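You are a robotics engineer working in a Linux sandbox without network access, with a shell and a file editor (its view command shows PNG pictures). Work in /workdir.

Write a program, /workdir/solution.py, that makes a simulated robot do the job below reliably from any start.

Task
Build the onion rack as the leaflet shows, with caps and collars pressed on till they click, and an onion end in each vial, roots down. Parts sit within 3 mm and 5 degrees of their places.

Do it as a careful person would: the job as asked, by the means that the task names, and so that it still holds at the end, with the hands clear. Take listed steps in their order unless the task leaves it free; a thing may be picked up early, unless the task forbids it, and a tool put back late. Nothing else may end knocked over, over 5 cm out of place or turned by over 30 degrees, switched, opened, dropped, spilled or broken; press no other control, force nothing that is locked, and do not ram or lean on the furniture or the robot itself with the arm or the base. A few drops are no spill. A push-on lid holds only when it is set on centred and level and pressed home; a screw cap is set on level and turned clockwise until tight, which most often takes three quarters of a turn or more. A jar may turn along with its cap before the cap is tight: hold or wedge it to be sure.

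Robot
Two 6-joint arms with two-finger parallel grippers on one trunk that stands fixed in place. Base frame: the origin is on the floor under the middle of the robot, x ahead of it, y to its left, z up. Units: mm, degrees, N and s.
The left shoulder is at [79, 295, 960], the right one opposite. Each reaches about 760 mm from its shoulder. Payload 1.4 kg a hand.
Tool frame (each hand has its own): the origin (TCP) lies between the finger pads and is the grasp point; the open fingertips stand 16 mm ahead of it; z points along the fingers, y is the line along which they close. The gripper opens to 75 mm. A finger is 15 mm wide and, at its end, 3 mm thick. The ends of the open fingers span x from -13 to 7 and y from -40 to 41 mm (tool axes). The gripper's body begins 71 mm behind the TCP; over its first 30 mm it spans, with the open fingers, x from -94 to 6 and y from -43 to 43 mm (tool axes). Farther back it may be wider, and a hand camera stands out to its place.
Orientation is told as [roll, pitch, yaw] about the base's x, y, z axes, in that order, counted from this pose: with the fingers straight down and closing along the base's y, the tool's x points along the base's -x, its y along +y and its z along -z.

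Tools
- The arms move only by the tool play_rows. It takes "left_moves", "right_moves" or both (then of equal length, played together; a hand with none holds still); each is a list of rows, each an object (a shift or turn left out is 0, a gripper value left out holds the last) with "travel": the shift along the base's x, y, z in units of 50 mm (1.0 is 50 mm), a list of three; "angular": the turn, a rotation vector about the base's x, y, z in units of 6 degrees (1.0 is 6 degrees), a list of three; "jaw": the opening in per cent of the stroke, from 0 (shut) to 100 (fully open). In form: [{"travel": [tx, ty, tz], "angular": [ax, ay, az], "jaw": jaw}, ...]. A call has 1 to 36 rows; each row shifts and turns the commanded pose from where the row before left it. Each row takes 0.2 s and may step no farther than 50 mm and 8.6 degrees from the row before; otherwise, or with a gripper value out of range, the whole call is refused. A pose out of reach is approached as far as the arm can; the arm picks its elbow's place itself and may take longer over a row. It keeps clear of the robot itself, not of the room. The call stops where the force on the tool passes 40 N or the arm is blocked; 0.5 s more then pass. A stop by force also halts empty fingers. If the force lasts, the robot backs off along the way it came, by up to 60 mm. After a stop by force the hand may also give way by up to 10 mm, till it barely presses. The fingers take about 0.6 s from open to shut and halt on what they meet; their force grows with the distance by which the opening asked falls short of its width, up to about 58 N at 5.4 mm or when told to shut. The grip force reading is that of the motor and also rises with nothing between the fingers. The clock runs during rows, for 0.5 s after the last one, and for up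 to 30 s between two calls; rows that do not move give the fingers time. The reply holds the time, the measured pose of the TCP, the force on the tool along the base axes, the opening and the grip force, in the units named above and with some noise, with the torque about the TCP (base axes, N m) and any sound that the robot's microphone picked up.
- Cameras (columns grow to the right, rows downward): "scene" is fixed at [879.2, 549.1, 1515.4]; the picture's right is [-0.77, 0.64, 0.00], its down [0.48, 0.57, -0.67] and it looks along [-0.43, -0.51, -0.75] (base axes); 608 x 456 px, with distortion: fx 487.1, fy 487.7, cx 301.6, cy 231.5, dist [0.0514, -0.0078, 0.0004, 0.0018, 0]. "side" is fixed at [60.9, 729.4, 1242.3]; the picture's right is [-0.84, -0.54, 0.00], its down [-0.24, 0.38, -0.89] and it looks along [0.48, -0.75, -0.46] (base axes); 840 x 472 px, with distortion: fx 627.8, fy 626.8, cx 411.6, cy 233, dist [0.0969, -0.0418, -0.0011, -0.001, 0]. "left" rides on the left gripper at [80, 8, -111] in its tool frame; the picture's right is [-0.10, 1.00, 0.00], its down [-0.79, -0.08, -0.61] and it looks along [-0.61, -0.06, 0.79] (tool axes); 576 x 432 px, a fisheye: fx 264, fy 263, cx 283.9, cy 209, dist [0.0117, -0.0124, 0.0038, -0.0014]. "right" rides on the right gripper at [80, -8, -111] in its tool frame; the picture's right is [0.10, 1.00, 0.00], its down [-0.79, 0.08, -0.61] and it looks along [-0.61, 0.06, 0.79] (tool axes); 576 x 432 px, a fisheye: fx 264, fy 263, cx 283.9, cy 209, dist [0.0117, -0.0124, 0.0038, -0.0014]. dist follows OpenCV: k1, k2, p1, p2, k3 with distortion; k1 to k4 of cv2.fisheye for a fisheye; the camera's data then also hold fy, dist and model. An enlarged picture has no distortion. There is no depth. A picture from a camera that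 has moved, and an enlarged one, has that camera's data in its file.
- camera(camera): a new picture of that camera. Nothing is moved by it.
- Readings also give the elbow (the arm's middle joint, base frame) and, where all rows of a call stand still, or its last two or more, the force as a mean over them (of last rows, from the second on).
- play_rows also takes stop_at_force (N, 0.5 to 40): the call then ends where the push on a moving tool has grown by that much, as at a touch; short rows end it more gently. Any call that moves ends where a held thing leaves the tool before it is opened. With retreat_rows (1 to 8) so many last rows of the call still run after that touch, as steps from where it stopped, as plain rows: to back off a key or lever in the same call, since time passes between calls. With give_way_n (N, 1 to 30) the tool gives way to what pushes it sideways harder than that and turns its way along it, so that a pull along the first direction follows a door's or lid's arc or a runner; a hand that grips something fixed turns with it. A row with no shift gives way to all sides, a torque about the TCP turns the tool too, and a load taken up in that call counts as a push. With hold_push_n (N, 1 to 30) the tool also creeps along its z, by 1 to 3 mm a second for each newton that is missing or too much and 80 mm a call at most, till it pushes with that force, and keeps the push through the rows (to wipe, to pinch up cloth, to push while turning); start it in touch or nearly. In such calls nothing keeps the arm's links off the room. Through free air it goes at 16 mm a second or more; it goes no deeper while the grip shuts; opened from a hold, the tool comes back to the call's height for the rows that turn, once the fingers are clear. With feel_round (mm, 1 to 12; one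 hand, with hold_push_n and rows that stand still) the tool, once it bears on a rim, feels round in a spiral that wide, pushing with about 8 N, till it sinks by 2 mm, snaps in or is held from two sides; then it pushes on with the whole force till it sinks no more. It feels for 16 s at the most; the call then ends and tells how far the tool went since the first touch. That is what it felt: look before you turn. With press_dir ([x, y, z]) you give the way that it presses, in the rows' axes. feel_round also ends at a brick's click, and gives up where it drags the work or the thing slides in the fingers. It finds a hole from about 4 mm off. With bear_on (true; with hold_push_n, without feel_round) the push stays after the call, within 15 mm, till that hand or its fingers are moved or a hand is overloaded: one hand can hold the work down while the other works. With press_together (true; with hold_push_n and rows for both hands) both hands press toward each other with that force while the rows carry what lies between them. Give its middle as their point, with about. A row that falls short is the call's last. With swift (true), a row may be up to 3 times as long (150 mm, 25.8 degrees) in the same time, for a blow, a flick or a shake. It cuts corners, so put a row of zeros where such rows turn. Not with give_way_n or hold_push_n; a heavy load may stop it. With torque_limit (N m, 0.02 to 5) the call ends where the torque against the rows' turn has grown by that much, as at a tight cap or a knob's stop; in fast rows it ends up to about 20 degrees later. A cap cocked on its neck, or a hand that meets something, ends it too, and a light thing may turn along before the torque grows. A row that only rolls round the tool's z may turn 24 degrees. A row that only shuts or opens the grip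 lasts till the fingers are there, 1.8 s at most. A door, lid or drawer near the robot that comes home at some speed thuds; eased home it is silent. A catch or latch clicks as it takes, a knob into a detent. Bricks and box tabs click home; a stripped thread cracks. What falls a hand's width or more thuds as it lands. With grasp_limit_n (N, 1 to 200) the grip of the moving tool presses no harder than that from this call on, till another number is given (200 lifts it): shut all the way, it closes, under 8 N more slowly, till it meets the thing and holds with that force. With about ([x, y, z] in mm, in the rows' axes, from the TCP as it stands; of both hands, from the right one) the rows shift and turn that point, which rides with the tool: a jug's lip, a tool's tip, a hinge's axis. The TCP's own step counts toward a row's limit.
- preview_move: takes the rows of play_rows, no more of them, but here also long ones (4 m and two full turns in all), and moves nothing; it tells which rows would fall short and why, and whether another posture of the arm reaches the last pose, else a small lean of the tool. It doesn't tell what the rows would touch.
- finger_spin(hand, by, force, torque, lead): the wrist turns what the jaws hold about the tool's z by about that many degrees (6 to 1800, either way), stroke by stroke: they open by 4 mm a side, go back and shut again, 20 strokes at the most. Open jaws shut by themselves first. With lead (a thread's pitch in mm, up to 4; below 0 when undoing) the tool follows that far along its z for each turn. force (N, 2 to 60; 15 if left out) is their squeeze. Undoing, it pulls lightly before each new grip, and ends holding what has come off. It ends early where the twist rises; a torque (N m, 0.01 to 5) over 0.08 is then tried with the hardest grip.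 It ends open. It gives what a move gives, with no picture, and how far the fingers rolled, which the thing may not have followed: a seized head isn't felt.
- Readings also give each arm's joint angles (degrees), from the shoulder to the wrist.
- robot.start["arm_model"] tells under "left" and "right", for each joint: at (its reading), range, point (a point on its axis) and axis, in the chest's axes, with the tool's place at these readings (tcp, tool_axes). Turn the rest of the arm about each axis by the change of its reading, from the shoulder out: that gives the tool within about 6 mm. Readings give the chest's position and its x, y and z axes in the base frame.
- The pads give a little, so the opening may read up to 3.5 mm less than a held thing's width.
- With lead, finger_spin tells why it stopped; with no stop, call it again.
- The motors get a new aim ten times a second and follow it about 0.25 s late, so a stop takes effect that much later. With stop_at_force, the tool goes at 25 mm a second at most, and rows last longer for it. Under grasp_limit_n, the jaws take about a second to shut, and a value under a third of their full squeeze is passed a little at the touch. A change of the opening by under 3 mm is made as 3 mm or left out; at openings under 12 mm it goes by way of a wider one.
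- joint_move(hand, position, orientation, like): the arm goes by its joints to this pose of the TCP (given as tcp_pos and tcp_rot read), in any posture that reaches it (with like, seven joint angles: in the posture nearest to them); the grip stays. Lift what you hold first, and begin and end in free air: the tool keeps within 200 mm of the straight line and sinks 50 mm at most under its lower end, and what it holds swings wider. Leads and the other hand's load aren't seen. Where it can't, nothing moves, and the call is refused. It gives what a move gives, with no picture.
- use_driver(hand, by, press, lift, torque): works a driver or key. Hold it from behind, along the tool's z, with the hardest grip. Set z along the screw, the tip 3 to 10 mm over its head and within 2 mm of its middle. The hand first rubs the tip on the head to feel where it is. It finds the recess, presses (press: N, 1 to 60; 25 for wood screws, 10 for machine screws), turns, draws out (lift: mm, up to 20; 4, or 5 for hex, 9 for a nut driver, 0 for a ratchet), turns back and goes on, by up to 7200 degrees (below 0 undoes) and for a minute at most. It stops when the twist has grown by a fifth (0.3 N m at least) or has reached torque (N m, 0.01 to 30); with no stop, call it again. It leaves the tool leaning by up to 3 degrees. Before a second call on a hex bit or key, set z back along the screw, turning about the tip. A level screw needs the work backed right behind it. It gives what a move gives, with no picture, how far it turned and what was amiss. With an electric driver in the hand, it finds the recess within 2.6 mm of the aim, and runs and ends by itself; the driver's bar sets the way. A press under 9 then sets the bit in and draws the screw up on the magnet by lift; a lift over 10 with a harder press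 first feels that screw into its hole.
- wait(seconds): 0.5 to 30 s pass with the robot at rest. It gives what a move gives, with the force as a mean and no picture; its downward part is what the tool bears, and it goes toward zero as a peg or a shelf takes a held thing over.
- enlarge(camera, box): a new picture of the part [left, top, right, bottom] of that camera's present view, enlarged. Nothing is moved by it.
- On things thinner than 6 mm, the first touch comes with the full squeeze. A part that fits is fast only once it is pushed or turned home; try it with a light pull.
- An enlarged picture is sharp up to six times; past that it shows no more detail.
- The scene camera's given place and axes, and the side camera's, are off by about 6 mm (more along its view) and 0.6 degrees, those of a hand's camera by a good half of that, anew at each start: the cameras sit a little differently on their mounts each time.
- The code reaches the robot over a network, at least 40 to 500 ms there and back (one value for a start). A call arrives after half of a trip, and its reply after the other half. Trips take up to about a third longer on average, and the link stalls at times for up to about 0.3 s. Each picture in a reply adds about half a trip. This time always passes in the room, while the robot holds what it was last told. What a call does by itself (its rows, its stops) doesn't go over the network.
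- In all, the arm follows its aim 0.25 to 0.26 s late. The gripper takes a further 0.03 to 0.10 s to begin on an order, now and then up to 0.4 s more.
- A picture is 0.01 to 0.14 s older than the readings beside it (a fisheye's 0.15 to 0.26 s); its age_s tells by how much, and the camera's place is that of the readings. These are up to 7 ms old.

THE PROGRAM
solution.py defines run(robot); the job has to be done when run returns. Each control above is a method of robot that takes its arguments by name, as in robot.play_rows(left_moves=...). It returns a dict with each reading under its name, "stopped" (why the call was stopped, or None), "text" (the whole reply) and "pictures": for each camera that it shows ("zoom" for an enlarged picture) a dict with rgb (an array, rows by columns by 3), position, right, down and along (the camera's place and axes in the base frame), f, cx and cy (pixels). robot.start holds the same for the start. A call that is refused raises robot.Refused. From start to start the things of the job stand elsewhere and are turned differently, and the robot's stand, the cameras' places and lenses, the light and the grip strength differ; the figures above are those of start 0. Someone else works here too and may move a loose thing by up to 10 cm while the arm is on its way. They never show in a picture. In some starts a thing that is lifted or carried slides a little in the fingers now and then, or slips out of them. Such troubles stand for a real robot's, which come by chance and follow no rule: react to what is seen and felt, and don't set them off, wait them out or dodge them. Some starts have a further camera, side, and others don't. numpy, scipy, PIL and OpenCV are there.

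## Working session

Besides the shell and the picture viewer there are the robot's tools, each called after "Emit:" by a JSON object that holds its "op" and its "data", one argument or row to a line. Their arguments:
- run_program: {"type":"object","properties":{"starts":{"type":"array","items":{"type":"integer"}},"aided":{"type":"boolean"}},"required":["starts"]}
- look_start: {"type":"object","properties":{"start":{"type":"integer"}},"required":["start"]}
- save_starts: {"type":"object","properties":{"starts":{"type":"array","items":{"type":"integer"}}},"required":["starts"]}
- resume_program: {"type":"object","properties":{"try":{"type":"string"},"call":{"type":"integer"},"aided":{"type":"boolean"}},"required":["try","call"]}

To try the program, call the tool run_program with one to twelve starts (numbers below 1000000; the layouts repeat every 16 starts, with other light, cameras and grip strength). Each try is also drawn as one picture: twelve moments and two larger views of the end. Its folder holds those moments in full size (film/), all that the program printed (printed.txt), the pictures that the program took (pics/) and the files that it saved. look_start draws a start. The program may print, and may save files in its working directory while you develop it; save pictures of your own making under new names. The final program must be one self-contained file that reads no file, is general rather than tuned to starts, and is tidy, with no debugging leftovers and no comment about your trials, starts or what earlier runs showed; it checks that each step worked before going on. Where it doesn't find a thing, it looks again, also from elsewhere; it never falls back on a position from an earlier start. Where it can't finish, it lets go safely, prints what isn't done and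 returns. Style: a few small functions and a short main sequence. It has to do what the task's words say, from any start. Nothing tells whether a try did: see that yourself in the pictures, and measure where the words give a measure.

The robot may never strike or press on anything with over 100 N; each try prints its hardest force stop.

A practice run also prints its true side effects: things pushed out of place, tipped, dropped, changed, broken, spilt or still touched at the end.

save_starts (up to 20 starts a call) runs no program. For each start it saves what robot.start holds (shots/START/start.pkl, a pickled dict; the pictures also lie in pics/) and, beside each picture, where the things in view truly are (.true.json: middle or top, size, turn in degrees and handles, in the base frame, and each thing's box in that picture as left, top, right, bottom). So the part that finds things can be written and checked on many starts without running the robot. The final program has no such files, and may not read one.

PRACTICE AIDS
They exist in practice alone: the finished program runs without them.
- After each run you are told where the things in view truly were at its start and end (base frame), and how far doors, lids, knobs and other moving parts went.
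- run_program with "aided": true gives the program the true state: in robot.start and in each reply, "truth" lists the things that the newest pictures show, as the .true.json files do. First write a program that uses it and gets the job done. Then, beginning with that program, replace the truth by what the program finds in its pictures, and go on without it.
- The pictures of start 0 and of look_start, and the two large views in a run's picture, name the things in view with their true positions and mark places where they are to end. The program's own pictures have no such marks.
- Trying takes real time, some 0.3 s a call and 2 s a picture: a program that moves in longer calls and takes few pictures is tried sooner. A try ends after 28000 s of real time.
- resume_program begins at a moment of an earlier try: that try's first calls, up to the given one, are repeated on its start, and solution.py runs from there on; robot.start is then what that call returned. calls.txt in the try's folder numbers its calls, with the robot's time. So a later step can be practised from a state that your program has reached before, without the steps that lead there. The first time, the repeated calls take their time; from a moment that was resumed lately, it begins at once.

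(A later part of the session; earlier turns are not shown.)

```bash
cd /workdir && sed -n 860,1260p solution.py
```

```text
def colours(view):
    """Redness, greenness and brightness of each pixel, as logarithms relative to the table top. Red or green that is
    burnt out is taken to outdo the next channel as it does on the table."""
    if not hasattr(view, 'colours'):
        mix = np.float32([[1, 0, -1], [-0.5, 1, -0.5], [1 / 3, 1 / 3, 1 / 3]]).T
        rgb = cv2.GaussianBlur(view.rgb.astype(np.float32), (0, 0), 1.0)
        pixels = view.project(grid((400, 620), (-420, 350), 10, TABLE))
        values = sample(rgb, pixels)[view.shows(pixels)]
        values = np.log(values[values.max(1) <= max(248, np.percentile(values.max(1), 10))] + 6) @ mix
        table = np.median(values[values[:, 2] >= np.percentile(values[:, 2], 40)], axis=0) @ inv(mix)
        light = np.log(rgb + 6) - table
        for channel in 1, 0:
            burnt = (rgb[..., channel] > 248) & (rgb[..., 2] < 232)
            light[burnt, channel] = light[burnt, channel:channel + 2].max(1)
        view.colours = light @ mix
    return view.colours


def spot_base(view, heights):
    """Ideas of the base's pose: the best places for a bluish dark rectangle with lighter surroundings."""
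    for height, margin in product(heights, (0.1, 0.055)):
        points = grid((200, 800), (-450, 400), 5, height + 22)
        pixels = view.project(points)
        red, _, bright = np.moveaxis(sample(colours(view), pixels), 2, 0)
        slate = (((red < -2 * margin) & (bright < -3 * margin)) - 0.4) * view.shows(pixels)
        best = (-np.inf,)
        for yaw in range(0, 180, 5):
            distance = Thing('base', turn('z', yaw)).distance(grid((-190, 191), (-190, 191), 5, 14))
            merit = cv2.filter2D(slate, -1, (distance <= 0) - 0.7 * (distance > 10) * (distance < 30), borderType=0)
            best = max(best, (merit.max(), yaw, *points.reshape(-1, 3)[merit.argmax()]))
        yield shift(*best[2:4], height) @ turn('z', best[1])


def fit_base(view, guesses, parts=()):
    """The share of the base's edges that a picture confirms, and the base's pose, from the best of the guesses. The
    parts are those on it, in its axes."""
    fits = []
    for pose in guesses:
        rack = [Thing('base', pose), *(part.moved(pose) for part in parts)]
        for spread, reach, turns in ([15] * 3 + [4] * 3, 45, range(-9, 10, 3)), *[([6] * 3 + [2] * 3, 10, [0])] * 2:
            share = refit(view, rack, (), shift(rack[0].middle), spread, reach, turns)
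        fits.append((share, rack[0].pose))
        if share > 0.85:
            break
    return max(fits, key=lambda fit: fit[0])


def unexplained(view, known):
    """Where a picture shows neither the hand nor a known thing."""
    free = 1 - view.blind
    for thing in known:
        paint(free, view.project(thing.skin), 0, 3)
    return free


def nearness(view, points):
    return np.clip(2 - norm(points - view.eye, axis=-1) / 330, 0, 1)


def likeness(view, kind):
    """How much each pixel has a kind's colour, from 0 to 1."""
    red, green, bright = np.moveaxis(colours(view), 2, 0)
    if kind == 'table':
        return 1.0 * (red > -0.04) * (bright > -0.8)
    if kind in ('collar', 'onion'):
        return np.clip((green - 0.06) / 0.35, 0, 1)
    return np.clip(red / 0.15 - 1.3, 0, 1) * ((green < -0.01) == (kind == 'cap'))


def vote(views, kind, points, known):
    """For points in space, the share of the views in which they have a kind's colour."""
    votes = weights = 0
    for view in views:
        pixels = view.project(points)
        weight = sample(unexplained(view, known), pixels, outside=0) * nearness(view, points)
        votes, weights = votes + weight * sample(likeness(view, kind), pixels), weights + weight
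    return votes / (weights + 0.15)


def colour_maps(views, kind, poses, known, cells):
    """For each pose over the origin, how well such a part on each cell fits the views' colours."""
    tall = Thing(kind, poses[0]).middle[2] > 30
    heights = (np.arange(6, 84, 15) if tall else np.arange(5, 24, 6.5))[:, None, None, None] * Z
    votes = vote(views, kind, cells + heights, known)
    half = 4 * int(np.abs(Thing(kind, poses[0]).skin[:, :2]).max() / 4 + 5)
    window = grid((-half, half + 1), (-half, half + 1), 4, 0) + heights
    for pose in poses:
        distance = Thing(kind, pose).distance(window)
        inside = np.clip(0.3 - distance / 3, 0, 1)
        if kind == 'onion':
            inside *= np.interp(carry(inv(pose), window)[..., 2], [30, 105], [-0.3, 1])
        around = (distance > 7) & (distance < 15) & inside.any(axis=(1, 2), keepdims=True)
        kernels = inside / np.abs(inside).sum() - around / around.sum()
        yield sum(cv2.filter2D(layer, -1, kernel, borderType=0)
                  for layer, kernel in zip(votes, kernels) if kernel.any())


def edge_merit(view, poses, edges, free, blur, strong):
    """For each pose, the share of the edges that the view shows at all, and the share that it confirms."""
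    points, directions = carry(poses, edges[0]), edges[1] @ np.swapaxes(poses[..., :3, :3], -1, -2)
    pixels, across = view.edge_pixels(points.reshape(-1, 3), directions.reshape(-1, 3))
    shown = sample(free, pixels, outside=0)
    confirmed = shown * np.clip(contrast(view.slopes(blur), pixels, across) / strong, -1, 1)
    return np.array([shown, confirmed]).reshape(2, len(poses), -1).mean(2)


def edge_maps(views, kind, poses, known, cells):
    """For each pose over the origin, how well such a round part on each cell fits the views' edges."""
    edges = [column[::6] for column in Thing('can', np.eye(4), SHAPES[kind]).edges([300, 0, 300])]
    for pose in poses:
        votes = weights = 0
        for view in views:
            near = nearness(view, cells) * view.shows(view.project(cells + 20 * Z))
            shares = np.zeros((2, *near.shape))
            if near.any():
                places = shift(cells[near > 0]) @ pose
                ex, ey, _ = (inv(places) @ view.pose[:, 3])[:, :3].T
                places = places @ turn('z', np.degrees(np.arctan2(ey, ex)))
                shares[:, near > 0] = edge_merit(view, places, edges, unexplained(view, known), 1.3, 0.25)
            shares = ndimage.maximum_filter(shares, (1, 2, 2))
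            votes, weights = votes + near * shares[1], weights + near * shares[0]
        yield votes / (weights + 0.7)


def candidates(views, kind, lying, known, table, stands):
    """Parts of a kind at the poses that the views speak for, each with its merit, the best first."""
    low, high = table.skin.min(0) + 12, table.skin.max(0) - 12
    cells = grid((low[0], high[0]), (low[1], high[1]), 4, TABLE)
    on_stand = np.all([stand.distance(cells + Z) > 0 for stand in stands], 0) != bool(stands)
    yaws = range(0, 360, 5) if lying else range(0, 180, 3) if kind == 'rail' else [0]
    poses = [raised(resting(kind, yaw, lying), height) for height in sorted({0, STANDS.get(kind, 0)}) for yaw in yaws]
    maps = np.array(list((edge_maps if kind == 'vial' else colour_maps)(views, kind, poses, known, cells)))
    if kind in STANDS:
        maps[:len(yaws)] *= ~on_stand
        maps[len(yaws):] *= on_stand
    merit, best = maps.max(0), maps.argmax(0)
    merit *= np.min([thing.distance(cells + 14 * Z) for thing in known], 0) > 6
    peaks = np.argwhere((merit == ndimage.maximum_filter(merit, 9)) & (merit > 0.1))
    found = [(merit[i, j], Thing(kind, shift(cells[i, j]) @ poses[best[i, j]])) for i, j in peaks]
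    return sorted(found, key=lambda candidate: -candidate[0])


def yaws_of(part):
    """The turns at which to look for a part. A post's colours tell nothing about its turn."""
    return range(-45, 45, 9) if part.kind == 'post' else [0]


def confirm(views, part, others):
    """Fits a part in the views that show it best, and gives the share of its edges that they confirm."""
    def worth(view):
        points = part.skin
        shown = view.shows(view.project(points)) & ~np.any([other.hides(view.eye, points, 0) for other in others], 0)
        return shown.mean() ** 3 / norm(part.middle - view.eye)

    yaw = 0.01 if part.kind in ('cap', 'vial', 'collar') else 3
    fits = [align(view, [part], shift(part.middle), [4, 4, 0.3, 0.01, 0.01, yaw], 7, others, yaws_of(part))
            for view in sorted(views, key=worth)[-3:]]
    middle = np.median([part.moved(move).middle for move, _ in fits], axis=0)
    part.pose = max(fits, key=lambda fit: fit[1])[0] @ part.pose
    part.pose = shift(middle - part.middle) @ part.pose
    return np.mean([share for _, share in fits])


def find_parts(views, kind, count, known, table, stands, earlier):
    """Up to so many loose parts of a kind. One that an earlier look showed counts as if it were faintly seen."""
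    rated = [(merit * confirm(views, part, known), part) for lying in {kind == 'onion', kind in LYING}
             for merit, part in candidates(views, kind, lying, known, table, stands)[:count + 3]]
    rated += [(0.2, part) for part in earlier if part.kind == kind]
    parts = []
    for merit, part in sorted(rated, key=lambda candidate: -candidate[0]):
        if merit > 0.16 and all(other.distance(np.vstack([part.skin, part.middle])).min() > -2 for other in parts):
            parts.append(part)
    return parts[:count]


def stands_under(part):
    """The riser under the rail, or an onion's share of the cradle with its two forks."""
    if part.kind == 'rail':
        return [Thing('stand', level(part.pose), [(130, 35, 0, 0, 4)])]
    pose = level(part.pose @ turn('y', -90))
    forks = [Thing('fork', pose @ shift(x, 0, 0), [(2, 11, 0, 0, 22)]) for x in (33, 98)]
    return [Thing('stand', pose @ shift(66, 0, 0), [(72, 30, 0, 0, 5)]), *forks]


def find_leaflet(views):
    """The leaning leaflet, by the edges of its board."""
    poses = np.array([shift(x, y, TABLE) @ turn('z', yaw) @ turn('y', 28)
                      for x in range(600, 860, 8) for y in range(-300, 200, 8) for yaw in range(-12, 13, 3)])
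    corners = [(0, -212, 300), (0, -212, 0), (0, 212, 0), (0, 212, 300)]
    edges = joined(segment(corners[i - 1], corners[i], 35) for i in range(4))
    merit = sum(edge_merit(view, poses, edges, 1 - view.blind, 2, 0.5)[1] for view in views)
    return Thing('leaflet', poses[merit.argmax()])


def find_table(views, known):
    """A column through that part of the table top which is in reach, where its width best fits the table's colour."""
    cells, across = grid((170, 830), (-720, 560), 5, TABLE), TABLE_WIDTH // 5 + 1
    top = vote(views, 'table', cells, known) - 0.45
    right = np.convolve(top.sum(0), np.ones(across), 'valid').argmax()
    x, y, _ = cells[top[:, right:right + across].sum(1).cumsum().argmin(), right] + 5 * X
    half = (830 - x) / 2, TABLE_WIDTH / 2
    return Thing('table', shift(x + half[0], y + half[1], TABLE), [(*half, 0, -100, 100)])


# ---------------------------------------------------------------- surveying the bench

# The spread, reach and turns with which to fit a part that may be caught askew over its seat.
ASKEW = [4, 4, 8, 5, 5, 2], 20, range(-6, 7, 2)


class Bench:
    """The arms, and what is known of the table, the rack so far, the loose parts and the fixtures round them. After a
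    mishap, the focus is the spot that needs another look."""

    def __init__(self, robot):
        self.arms = [Arm(robot, side) for side in ('left', 'right')]
        self.table, self.focus, self.rack, self.loose = None, None, [], []
        self.fixtures = [Thing('platform', shift(0, 0, 700), [(165, 440, 0, 0, 150)])]

    def things(self, *but):
        return [thing for thing in self.rack + self.loose + self.fixtures if thing not in but]

    def seat(self, kind, x):
        return self.rack[0].pose @ shift(x, 0, SEATS[kind].height)

    def vacant(self, kind):
        """The places along the base where a kind of part is still missing."""
        taken = [part.pose for part in self.rack if part.kind == kind]
        return [x for x in SEATS[kind].places if all(norm((pose - self.seat(kind, x))[:2, 3]) > 20 for pose in taken)]

    def ends(self, kind, *but):
        """The stops, one for each vacant place, at which a kind of part can be let go."""
        poses = [raised(self.seat(kind, x), SEATS[kind].drop) for x in self.vacant(kind)]
        return [rate(self.arms, kind, pose, self.things(*but)) for pose in poses]

    def carries(self, part):
        """Whether a loose part is caught on the rack."""
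        return self.rack[0].distance(np.array([[*part.middle[:2], TABLE + 14]]))[0] < 0

    def set_rack(self, pose):
        """Takes the base, with all that is on it, to stand level at a pose."""
        motion = level(pose) @ inv(self.rack[0].pose)
        for part in self.rack:
            part.pose = motion @ part.pose

    def make_room(self, arm):
        for other in self.arms:
            if other is not arm:
                park(other, self.things())


def viewpoint(arm, target, heading, pitch, height, aside):
    """A pose with the tool at the height from which the camera sees the target well above the fingers, or as near to
    that as the arm reaches."""
    pose = tool_pose([0, 0, height], heading, pitch)
    eye, sight = (pose @ arm.mount)[:3, 3], pose[:3, :3] @ [-0.3, aside, 0.95]
    pose = shift(target - eye - sight * (target[2] - eye[2]) / sight[2]) @ pose
    inward = (arm.foot[:3, 3] - pose[:3, 3]) * [1, 1, 0]
    poses = shift(np.outer(np.linspace(0, 0.4, 101), inward)) @ pose
    return poses[np.minimum(arm.solve(poses)[1], 10).argmax()]


def lookouts(arm):
    """Poses from which an arm's camera overlooks the table."""
    return [tool_pose([x, arm.sign * y, z], arm.sign * heading, pitch) for x, y, z, heading, pitch in
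            [(420, 70, 970, -10, 18), (470, 310, 980, -5, 22), (350, 350, 950, 0, 0), (350, 130, 950, 0, 0)]]


def lookouts_on(arm, centre):
    """Poses from which an arm's camera sees a point on the table, in postures that differ widely, one of them with the
    elbow nearly straight."""
    way = (centre - arm.foot[:3, 3]) * [1, 1, 0]
    bearing = np.degrees(np.arctan2(way[1], way[0]))
    poses = [viewpoint(arm, centre, bearing + arm.sign * swing, pitch, TABLE + height, arm.sign * aside) for
             swing, pitch, height, aside in [(-30, 10, 160, 0.2), (-25, 35, 160, -0.2), (0, 25, 230, 0),
                                             (45, 35, 160, 0.2), (45, 5, 170, -0.2)]]
    poses.insert(3, viewpoint(arm, centre + 0.3 * way, bearing, max(-3, (norm(way) - 490) / 6), TABLE + 170, 0))
    return [pose for pose in poses if arm.solve(pose)[1] > 3]


def calibrate(arm, base):
    """Calibrates an arm on the base, whose pose the first arm finds. Returns that pose and the views taken."""
    views, sightings, tips_found, seen = [], [], False, base
    poses = lookouts(arm)
    while poses:
        arm.glide(poses.pop(0), straight=False)
        tips_found = arm.find_fingertips()
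        views.append(arm.look())
        guesses = [seen] if sightings else spot_base(views[-1], TABLE + np.array([0, 18, -18, 36, -36]))
        share, pose = fit_base(views[-1], guesses)
        if share < 0.75:
            continue
        if not sightings:
            seen = level(pose)
            poses += lookouts_on(arm, seen[:3, 3])
        sightings.append((views[-1].q, inv(pose) @ views[-1].pose))
        seen = arm.calibrate(sightings, level(seen))
    if len(sightings) < 3 or not tips_found:
        raise Trouble(f'the {arm.side} arm could not calibrate itself on the base')
    base = level(seen) if base is None else base
    if base[:3, 0] @ seen[:3, 0] < 0:
        seen = seen @ turn('z', 180)
    arm.foot = base @ inv(seen) @ arm.shoulder
    for view in views:
        view.pose = arm.true(view.q) @ arm.mount
    return base, views


def take_stock(bench, views, earlier=()):
    """Finds the parts that are on the table."""
    known = bench.rack + [thing for thing in bench.fixtures if thing.kind == 'leaflet']
    stands = [thing for thing in bench.fixtures if thing.kind == 'stand']
    taken = [part.kind for part in bench.loose + [arm.load for arm in bench.arms if arm.load]]
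    for kind in 'rail', 'post', 'cap', 'collar', 'onion', 'vial':
        count = len(bench.vacant(kind)) - taken.count(kind)
        if count > 0:
            bench.loose += find_parts(views, kind, count, known + bench.loose, bench.table, stands, earlier)
    if not stands:
        bench.fixtures += [stand for part in bench.loose if part.kind in STANDS for stand in stands_under(part)]


def survey(bench):
    """Calibrates the arms and finds everything on the table."""
    base, views = None, []
    for arm in bench.arms:
        bench.make_room(arm)
        base, taken = calibrate(arm, base)
        views += taken
    bench.rack = [Thing('base', base)]
    leaflet = find_leaflet(views)
    bench.table = find_table(views, [*bench.rack, leaflet])
    wall = Thing('wall', shift(500, bench.table.skin[:, 1].min() - 110, TABLE), [(600, 100, 0, 0, 600)])
    behind = Thing('leaflet', level(leaflet.pose) @ shift(100, 0, 0), [(90, 212, 0, 0, 15)])
    bench.fixtures += [leaflet, behind, wall]
    take_stock(bench, views)


def tour(bench, arm, poses):
    """The views from those of the poses that the hand can get to, if need be a little higher."""
    bench.make_room(arm)
    for pose in poses:
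        higher = shift(np.outer(np.arange(0, 120, 20), Z)) @ pose
        clear = (room(higher, bulk(arm), bench.things()).min(1) > 30) & (arm.solve(higher)[1] > 0)
        if clear.any():
            with suppress(Trouble):
                travel(arm, higher[clear.argmax()], bench.things())
                view = arm.look()
                if arm.load:
                    view.cover(arm.held.skin)
                else:
                    arm.jaw = 100.0
                yield view


def find_rack(bench, views):
    """Finds the base, with all that is on it, standing level where it was or else anywhere."""
    base, *parts = bench.rack
    parts = [part.moved(inv(base.pose)) for part in parts]
    for anywhere in False, True:
        fits = []
        for view in views:
            guesses = [guess @ turn('z', 180 * (guess[:3, 0] @ base.pose[:3, 0] < 0))
                       for guess in (spot_base(view, [TABLE]) if anywhere else [base.pose])]
            share, pose = fit_base(view, guesses, parts)
            fits.append((share * (tilt_of(pose) < 2.5 and abs(pose[2, 3] - TABLE) < 8), pose))
        share, pose = max(fits, key=lambda fit: fit[0])
        if share > 0.55:
            return bench.set_rack(pose)


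def find_on_rack(bench, views, kind):
    """Finds the parts of a kind that have slid into their places unseen, and the rail if it is caught on a peg."""
    for x in bench.vacant(kind) if SEATS[kind].free else []:
        seat = bench.seat(kind, x)
        part = Thing(kind, seat)
        fitted = kind == 'rail' and any(refit(view, [part], bench.rack, seat, *ASKEW, 0.7) >= 0.7 for view in views[:3])
        if confirm(views, part, bench.rack) > 0.65 and norm((part.pose - seat)[:3, 3]) < 7:
            bench.rack.append(Thing(kind, seat))
        elif fitted:
            bench.loose.append(part)


def look_again(bench, kind):
    """Surveys the table anew, and its focus most of all."""
    views, spot, bench.focus = [], np.r_[bench.focus, TABLE], None
    for arm in bench.arms:
        views += tour(bench, arm, lookouts(arm) + (lookouts_on(arm, spot) if arm.sign * spot[1] > -100 else []))
    if not views:
        raise Trouble('the hands cannot get to where they see the table')
    views.sort(key=lambda view: -view.shows(view.project(bench.rack[0].skin)).mean())
    earlier = [part for part in bench.loose if norm((part.skin - spot)[:, :2], axis=1).min() > 40]
    bench.loose = []
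    find_rack(bench, views[:4])
    find_on_rack(bench, views, kind)
    take_stock(bench, views, earlier)


# ---------------------------------------------------------------- handling parts
```

```bash
cd /workdir && sed -n 1260,1660p solution.py
```

```text
SEEN = 0.4  # the share of its edges by which a thing counts as seen
# Some parts go straight down into their places. After a miss, the aim is nudged along the camera's line of sight, where
# it is least sure. The others are drawn in sideways, and after a miss that way is swung round.
NUDGES = {'rail': 2, 'cap': 2.5, 'onion': 6}
ATTEMPTS = [(0, 0), (0, 0), (40, -1), (-40, 1), (0, -2)]
LEANS = np.arange(-48, 49, 6)
# How a part may have swung about the line of the grip, rolled, or slid down, and how loosely it sits otherwise.
Slack = namedtuple('Slack', 'swings rolls slides spread', defaults=(range(-20, 21, 5), [0], [0], [3, 3, 1, 1, 1, 2]))
SLACKS = {
    'post': Slack(slides=(0, 7, 14)),
    'rail': Slack(range(-5, 36, 5), (0, -2, 2, -4, 4), spread=[3, 3, 1, 1.5, 1.5, 2]),
    'cap': Slack(),
    'vial': Slack(slides=(0, 7, 14)),
    'collar': Slack(),
    'onion': Slack([0], spread=[3, 0.5, 1, 1, 1, 0.2]),
}


def look_round(arm, things, margin=12):
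    return arm.look(None if things[0].kind == 'rail' else np.vstack([thing.skin for thing in things]), margin)


def lift(arm, height):
    arm.glide(raised(arm.pose, height), 10)
    arm.rest()


def attainable(arm, pose, things):
    return arm.solve(pose)[1] > -2 and room(pose, hand_balls(arm.gap), things).min() > -4


def line_up(bench, arm, part, grasp):
    """Brings the open fingers down round a loose part, and looks at it twice on the way."""
    others = bench.things(part)
    yaw = 0.01 if GRIPS[part.kind].headings is ROUND and tilt_of(part.pose) < 45 else 4
    flat = part.kind in STANDS and room(part.pose @ grasp, hand_balls(0), []).min() < 4
    travel(arm, raised(part.pose @ grasp, 45), bench.things())
    for heights, reach, turns in ([22], 16, yaws_of(part)), ([9, -3 * flat], 3, [0]):
        view = look_round(arm, [part], 8 + 1.5 * reach)
        if refit(view, [part], others, shift(part.middle), [6, 6, 2, 0.3, 0.3, yaw], reach, turns, SEEN) < SEEN:
            raise Trouble(f'the {part.kind} is not where it was seen')
        if not attainable(arm, raised(part.pose @ grasp, 2), others):
            raise Trouble(f'the {part.kind} cannot be gripped as planned')
        arm.descend(part.pose @ grasp, heights)
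    for limit in 3.5, 4.5:  # friction in the joints may keep the hand high
        if (arm.pose - part.pose @ grasp)[2, 3] > limit:
            arm.descend(part.pose @ grasp, [-3 * flat])
    if (arm.pose - part.pose @ grasp)[2, 3] > 7:
        lift(arm, 45)
        raise Trouble(f'the fingers do not get down round the {part.kind}')


def pick(bench, arm, part, grasp):
    """Grips a loose part and lifts it."""
    grip = GRIPS[part.kind]
    by_end = abs(grasp[0, 3]) > 100
    gap = FULL_GAP if by_end else grip.gap
    bench.make_room(arm)
    arm.jaw = 100 * gap / FULL_GAP
    line_up(bench, arm, part, grasp)
    error = gap_between(np.eye(4), inv(arm.pose) @ part.pose @ grasp)
    arm.play([arm.target] * 6, gap=grip.shut, grasp_limit_n=200 if grip.shut else 60)
    if not arm.grips or all(abs(arm.gap + 1.5 - hold[4]) > 3.5 for hold in grip.holds):
        arm.play([arm.target] * 2, gap=gap)
        lift(arm, 35)
        raise Trouble(f'the fingers did not close properly on the {part.kind}')
    if part.kind == 'rail':  # the pads turn it square to themselves
        grasp = displaced(grasp, np.r_[0, 0, 0, -wrap(yaw_of(grasp @ turn('z', 90)), 180) * Z])
    arm.load, arm.source = Thing(part.kind, twist(error * [1, 0, 1, 0, 1, 0]) @ inv(grasp)), part.pose
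    bench.loose.remove(part)
    lift(arm, 30)


def release(arm):
    arm.relax()
    kind, arm.load = arm.load.kind, None
    arm.play([arm.target] * 2, gap=max(GRIPS[kind].gap, arm.gap + 15))
    lift(arm, 35)


def look_at_load(arm, view, others):
    """Corrects the load's pose in the hand from a picture, and tells whether it is seen. It turns most easily about
    the line of the grip, but a slim onion does not show that to the camera."""
    tool, slack, axes = view.pose @ inv(arm.mount), SLACKS[arm.load.kind], arm.load.pose[:3, :3].T
    changes = list(product(slack.slides, slack.rolls))
    guesses = [arm.load.moved(tool @ twist(np.r_[-slide * axes[2], roll * axes[1]])) for slide, roll in changes]
    pivot = tool @ shift(0, 0, 8) @ turn('x', 90)
    shares = [refit(view, [guess], others, pivot, slack.spread, 7, slack.swings) for guess in guesses]
    best = np.argmax(shares - np.abs(changes) @ [0.005, 0.03])
    if shares[best] >= SEEN:
        arm.load.pose = inv(tool) @ guesses[best].pose
    return shares[best] >= SEEN


def tool_for(arm, goal, height=0, aside=(0, 0, 0), spin=(0, 0, 0)):
    """The tool's pose that has the load's foot at a height over its goal, moved aside and turned about that foot."""
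    return displaced(raised(goal, height), np.r_[aside, spin]) @ inv(arm.load.pose)


def set_down(bench, arm, goal):
    """Puts the load down on the table, under a pose just over it."""
    travel(arm, tool_for(arm, goal, 25), bench.things())
    look_at_load(arm, look_round(arm, [arm.held]), bench.things())
    if not attainable(arm, tool_for(arm, goal, 5), bench.things()):
        raise Trouble(f'the {arm.load.kind} cannot be put down as it now sits in the hand')
    arm.descend(tool_for(arm, goal), [10, 3])
    arm.rest()
    arm.bear([(tool_for(arm, goal, -3), -1 * Z, 4)], np.zeros(3))
    bench.loose.append(Thing(arm.load.kind, raised(goal, -3)))
    release(arm)


def way_down(arm, pose, things):
    """What speaks against putting the load down at a pose, and its pose as it is let go. A low part may lean then, if
    the way it sits in the hand demands that."""
    grip, part = GRIPS[arm.load.kind], Thing(arm.load.kind, np.eye(4))
    leans = np.array([twist(np.r_[0, 0, 0, lean * arm.load.pose[1, :3]]) for lean in LEANS])
    goals = (pose @ turn('z', grip.headings[:, :1] - grip.headings[0, 0]) @ leans).reshape(-1, 4, 4)
    skin = carry(pose, part.skin)
    goals[:, 2, 3] += skin[:, 2].min() - carry(goals, part.skin)[..., 2].min(1)
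    costs = (strain(arm, raised(goals, 3) @ inv(arm.load.pose), grip.gap, things)
             + np.resize(LEANS * part.height / 100, len(goals)) ** 2
             + 100 * np.exp(-min(thing.distance(skin).min() for thing in things) / 4))
    return costs.min(), goals[costs.argmin()]


def put_away(bench, arm):
    """Puts the load down, or back, where that and its way on to the rack are easiest."""
    kind, things = arm.load.kind, bench.things()
    ends, options = bench.ends(kind), []
    for pose in free_poses([arm], kind, lies(kind, arm.source), bench.table, things, 4) + [raised(arm.source, 3)]:
        cost, goal = way_down(arm, pose, things)
        if np.isfinite(cost):
            stop = rate(bench.arms, kind, pose, things)
            options.append((cost + min([best_move(kind, stop, end).cost for end in ends] + [40]), pose, goal))
    if not options:
        raise Trouble(f'there is no room to put the {kind} down')
    _, pose, goal = min(options, key=lambda option: option[0])
    bench.make_room(arm)
    set_down(bench, arm, goal)
    bench.loose[-1].pose = raised(pose, -3)


def sight(bench, arm, goal, reach):
    """Corrects what is known of the load and of the rack by a look at both. Returns where the goal, which is given in
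    the base's axes, then lies."""
    kind, seat = arm.load.kind, SEATS[arm.load.kind]
    mouth = Thing('mouth', raised(bench.rack[0].pose @ goal, seat.mouth), [(28, 28, 0, -10, 0)])
    view = look_round(arm, [arm.held, mouth])
    if not look_at_load(arm, view, bench.rack):
        raise Trouble(f'the {kind} is not in the hand as it was gripped')
    if kind == 'onion':
        view = look_round(arm, [mouth], 80)
    pivot, spread = shift(mouth.pose[:3, 3]), [4, 4, 3, 0.5, 0.5, 1]
    share = refit(view, bench.rack, [arm.held], pivot, spread, reach, (0, -1.5, 1.5), SEEN)
    if share < SEEN and (kind != 'onion' or view.shows(view.project(mouth.skin)).mean() > 0.7):
        raise Trouble('the rack is not where it was seen')
    place = bench.rack[0].pose @ goal
    if not attainable(arm, tool_for(arm, place, max(0, seat.free - 3)), bench.things()):
        raise Trouble(f'the {kind} cannot be put in as it now sits in the hand')
    return place


def height_over(arm, goal):
    """How far the load's highest end is over its goal."""
    return (arm.held.skin - Thing(arm.load.kind, goal).skin)[:, 2].max()


def way_in(arm, goal, swing):
    """The level direction in which the load's foot is drawn into its hole, or zeros if it is to go straight down."""
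    if arm.load.kind in NUDGES:
        return np.zeros(3)
    way = turn('z', swing)[:3, :3] @ (arm.foot - goal)[:3, 3] * [1, 1, 0]
    if arm.load.kind == 'post':
        way = max((goal[:3, :3] @ [a, b, 0] for a in (-1, 1) for b in (-1, 1)), key=way.dot) * [1, 1, 0]
    return way / norm(way)


def slanted(arm, goal, way, height):
    """The tool's pose that has the load's foot at a height, a little short of its hole, its leading edge dipped."""
    return tool_for(arm, goal, height, -7 * way, 8 * np.cross(Z, way))


def enter(arm, goal, way):
    """Lowers the load's foot into the mouth of its hole. A dipped edge is drawn against the hole's wall first."""
    seat = SEATS[arm.load.kind]
    start = slanted(arm, goal, way, seat.mouth)
    arm.descend(start, [9, 4.5])
    arm.rest()
    if way.any():
        steps = [(start, -2 * Z, 4), (raised(shift(7 * way) @ start, -1), 2 * way - 2.5 * Z, 6),
                 (tool_for(arm, goal, seat.mouth - 3), 1.5 * way - 2.5 * Z, 5)]
    else:
        steps = [(raised(start, -3), 0 * Z, 3)]
    arm.bear(steps + [(tool_for(arm, goal, max(0, seat.mouth - 12)), -2 * Z, 4)], arm.load.pose[:3, 3])
    return height_over(arm, goal) < seat.entered


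def sink(arm, goal):
    """Lowers a part that has entered its hole, and rocks it about the hole's mouth if it catches."""
    seat = SEATS[arm.load.kind]
    mouth = shift(goal[:3, 3] + (seat.mouth - 6) * Z)
    for rock in 0, 2, 3.5:
        steps, height = [], height_over(arm, goal)
        if rock:
            for angle in np.arange(20) * 40:
                cone = twist(np.r_[0, 0, 0, min(1, angle / 360) * rock * turn('z', angle)[:3, 0]])
                steps.append((mouth @ cone @ inv(mouth) @ tool_for(arm, goal, height - 3), -2.5 * Z, 1))
        elif height > seat.drop + 25:
            steps.append((tool_for(arm, goal, seat.drop + 14), 0 * Z, 10))
        push = 0 if seat.drop else -2
        arm.bear(steps + [(tool_for(arm, goal, seat.drop + 2), push * Z, 5)], arm.load.pose[:3, 3])
        if height_over(arm, goal) < seat.free:
            return True
    return False


def press(arm, goal):
    """Presses the load home, harder and harder until it clicks."""
    foot, pose = arm.load.pose[:3, 3], arm.pose
    for force in 12, 19, 26, 32:
        if arm.clicks or not arm.bear([(pose, -force * Z, 4), (pose, -force * Z, 2)], foot):
            break
    arm.bear([(pose, -2 * Z, 5)], foot)
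    return arm.clicks > 0


def check_seat(bench, arm, part):
    """Looks at a part that has been put in. Counts it to the rack or, if it is not seated, to the loose parts."""
    place = inv(bench.rack[0].pose) @ part.pose
    for search in ([0.5, 0.5, 4, 2, 2, 0.5], 8), ASKEW:
        view = look_round(arm, [part])
        sure = refit(view, bench.rack, [part], shift(part.middle), [3, 3, 2, 0.5, 0.5, 1], 5, least=SEEN) > 0.5
        part.pose = bench.rack[0].pose @ place
        seen = Thing(part.kind, part.pose)
        share = refit(view, [seen], bench.rack, shift(part.pose[:3, 3]), *search)
        if sure and share > 0.55 and norm(seen.middle - part.middle) < (6 if part.kind == 'onion' else 3.5):
            return bench.rack.append(part)
        lift(arm, 20)
    if not sure or share < 0.65:
        raise Trouble(f'the {part.kind} is not to be seen in its place')
    bench.loose.append(seen)


def insert(bench, arm, goal):
    """Sets the load into its place on the rack and lets go of it."""
    kind, seat, place = arm.load.kind, SEATS[arm.load.kind], goal
    goal = inv(bench.rack[0].pose) @ goal
    arm.clicks = 0
    travel(arm, slanted(arm, place, way_in(arm, place, 0), seat.hover), bench.things())
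    for attempt, (swing, nudge) in enumerate(ATTEMPTS):
        way, aside = way_in(arm, place, swing), shift(nudge * NUDGES.get(kind, 0) * np.cross(arm.pose[:3, 1], Z))
        if attempt:
            arm.glide(slanted(arm, aside @ place, way, seat.hover), 10)
        place = sight(bench, arm, goal, 10 if kind == 'onion' else 18)
        arm.descend(slanted(arm, aside @ place, way, seat.mouth), [(seat.hover - seat.mouth) / 2 + 1])
        place = sight(bench, arm, goal, 4)
        if (enter(arm, aside @ place, way) or arm.clicks) and (sink if seat.free else press)(arm, place):
            release(arm)
            part = Thing(kind, place)
            return check_seat(bench, arm, part) if seat.free else bench.rack.append(part)
        arm.relax()
        lift(arm, seat.mouth + 16 - height_over(arm, place))
    raise Trouble(f'the {kind} does not go into its place')


def stands_true(bench, arm, onion):
    """Looks whether an onion stands upright in the middle of its vial, along the line in which the fingers close."""
    view = look_round(arm, [onion])
    sure = refit(view, bench.rack, (), shift(onion.middle), [4, 4, 3, 0.5, 0.5, 1], 10, (0, -1.5, 1.5), SEEN) > 0.5
    seen, opaque = Thing('onion', onion.pose), [part for part in bench.rack if part.kind not in ('vial', 'onion')]
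    share = refit(view, [seen], opaque, shift(onion.middle), [2, 2, 1, 3, 3, 0.01], 3)
    off, lean = np.array([seen.middle - onion.middle, seen.pose[:3, 2] - onion.pose[:3, 2]]) @ arm.pose[:3, 1]
    return sure and share > SEEN and abs(off) < 1.8 and abs(np.degrees(lean)) < 2.5


def straighten(bench, onion, heading):
    """Pinches an onion's top lightly over the middle of its vial till, seen from a heading, it stands true."""
    bench.set_rack(bench.rack[0].pose)
    grip, headings = GRIPS['onion'], heading + yaw_of(inv(onion.pose) @ bench.rack[0].pose) + np.array([[0], [180]])
    pinches = (tool_pose([0, 0, 113], headings, np.arange(10, 61, 5)) @ shift(0, 0, -8)).reshape(-1, 4, 4)
    costs = {arm: strain(arm, onion.pose @ pinches, grip.gap, bench.things(onion)) for arm in bench.arms}
    arm = min(costs, key=lambda arm: costs[arm].min())
    if not np.isfinite(costs[arm].min()):
        return False
    pinch = pinches[costs[arm].argmin()]
    bench.make_room(arm)
    arm.jaw = 100 * grip.gap / FULL_GAP
    travel(arm, raised(onion.pose @ pinch, 38), bench.things())
    for _ in range(8):
        if stands_true(bench, arm, onion):
            return True
        arm.descend(onion.pose @ pinch, [20, 8, 0])
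        arm.play([arm.target] * 6, gap=0, grasp_limit_n=3)
        arm.play([arm.target] * 2, gap=grip.gap)
        lift(arm, 38)
    return stands_true(bench, arm, onion)


# ---------------------------------------------------------------- the job

DETOUR = 8
QUARTERS = [(450, 250), (450, -300), (620, -200), (620, 150)]


def plan(bench, kind):
    """The easiest next move for a loose part of a kind: the part, the move, and whether it ends on the rack. One that
    is caught on the rack goes first. If no grasp suits both ends of its way, a part is first put down elsewhere."""
    arms, things, drop = bench.arms, bench.things(), SEATS[kind].drop
    starts = {part: rate(arms, kind, part.pose, bench.things(part)) for part in bench.loose if part.kind == kind}
    if not starts:
        raise Trouble(f'no loose {kind} is to be seen')
    caught = [part for part in starts if bench.carries(part)]
    starts = {part: starts[part] for part in caught or starts}
    ends, options = bench.ends(kind, *caught), []
    for (part, start), end in product(starts.items(), ends):
        move = best_move(kind, start, end)
        options.append((move.cost, part, move._replace(goal=raised(move.goal, -drop)), True))
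    if min(option[0] for option in options) > 3 * DETOUR:
        for pose in free_poses(arms, kind, any(lies(kind, part.pose) for part in starts), bench.table, things, 12):
            stop = rate(arms, kind, pose, things)
            onward = min(best_move(kind, stop, end).cost for end in ends)
            for part, start in starts.items():
                move = best_move(kind, start, stop)
                options.append((move.cost + onward + DETOUR, part, move, False))
    cost, *choice = min(options, key=lambda option: option[0])
    if not np.isfinite(cost):
        raise Trouble(f'no hand can take the next {kind} to its place')
    return choice


def advance(bench, kind):
    """Makes the next move with a part of a kind, and remembers the tool's pose if that goes wrong."""
    bench.set_rack(bench.rack[0].pose)
    part, move, final = plan(bench, kind)
    pose = part.pose @ move.grasp
    try:
        pick(bench, move.arm, part, move.grasp)
        pose = move.goal @ move.grasp
        (insert if final else set_down)(bench, move.arm, move.goal)
    except Trouble:
        move.arm.mishaps.append(pose)
        bench.focus = pose[:2, 3]
        raise


def empty_hands(bench):
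    for arm in bench.arms:
        if arm.load:
            put_away(bench, arm)


def install(bench, kind):
    """Puts all parts of a kind onto the rack. After each mishap it looks round again."""
    for attempt in range(6 + 3 * len(SEATS[kind].places)):
        try:
            if bench.focus is not None:
                look_again(bench, kind)
                empty_hands(bench)
            if bench.vacant(kind):
                advance(bench, kind)
            if not bench.vacant(kind):
                return
        except Trouble as trouble:
            print(f'Looking again: {trouble}.')
            if bench.focus is None:
                bench.focus = QUARTERS[attempt % 4]
    raise Trouble(f'not every {kind} could be put in')


def true_up(bench):
    """Makes sure, from two sides, that each onion stands upright in the middle of its vial."""
    onions = [part for part in bench.rack if part.kind == 'onion']
    if not all([straighten(bench, onion, heading) for heading, onion in product((45, 135), onions)]):
        raise Trouble('an onion is not seen to stand upright in the middle of its vial')


def run(robot):
    bench = Bench(robot)
    try:
        survey(bench)
        for kind in SEATS:
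            install(bench, kind)
        true_up(bench)
        print('The rack is built.')
    except (Trouble, robot.Refused) as trouble:
        missing = [f'{len(bench.vacant(kind))} x {kind}' for kind in SEATS if bench.vacant(kind)]
        print(f'Not done, because {trouble}. Still to be put in: {", ".join(missing) or "nothing"}.')
        for _ in range(3):
            with suppress(Trouble, robot.Refused):
                empty_hands(bench)
    for arm in bench.arms:
        with suppress(Trouble, robot.Refused):
            park(arm, bench.things())
```

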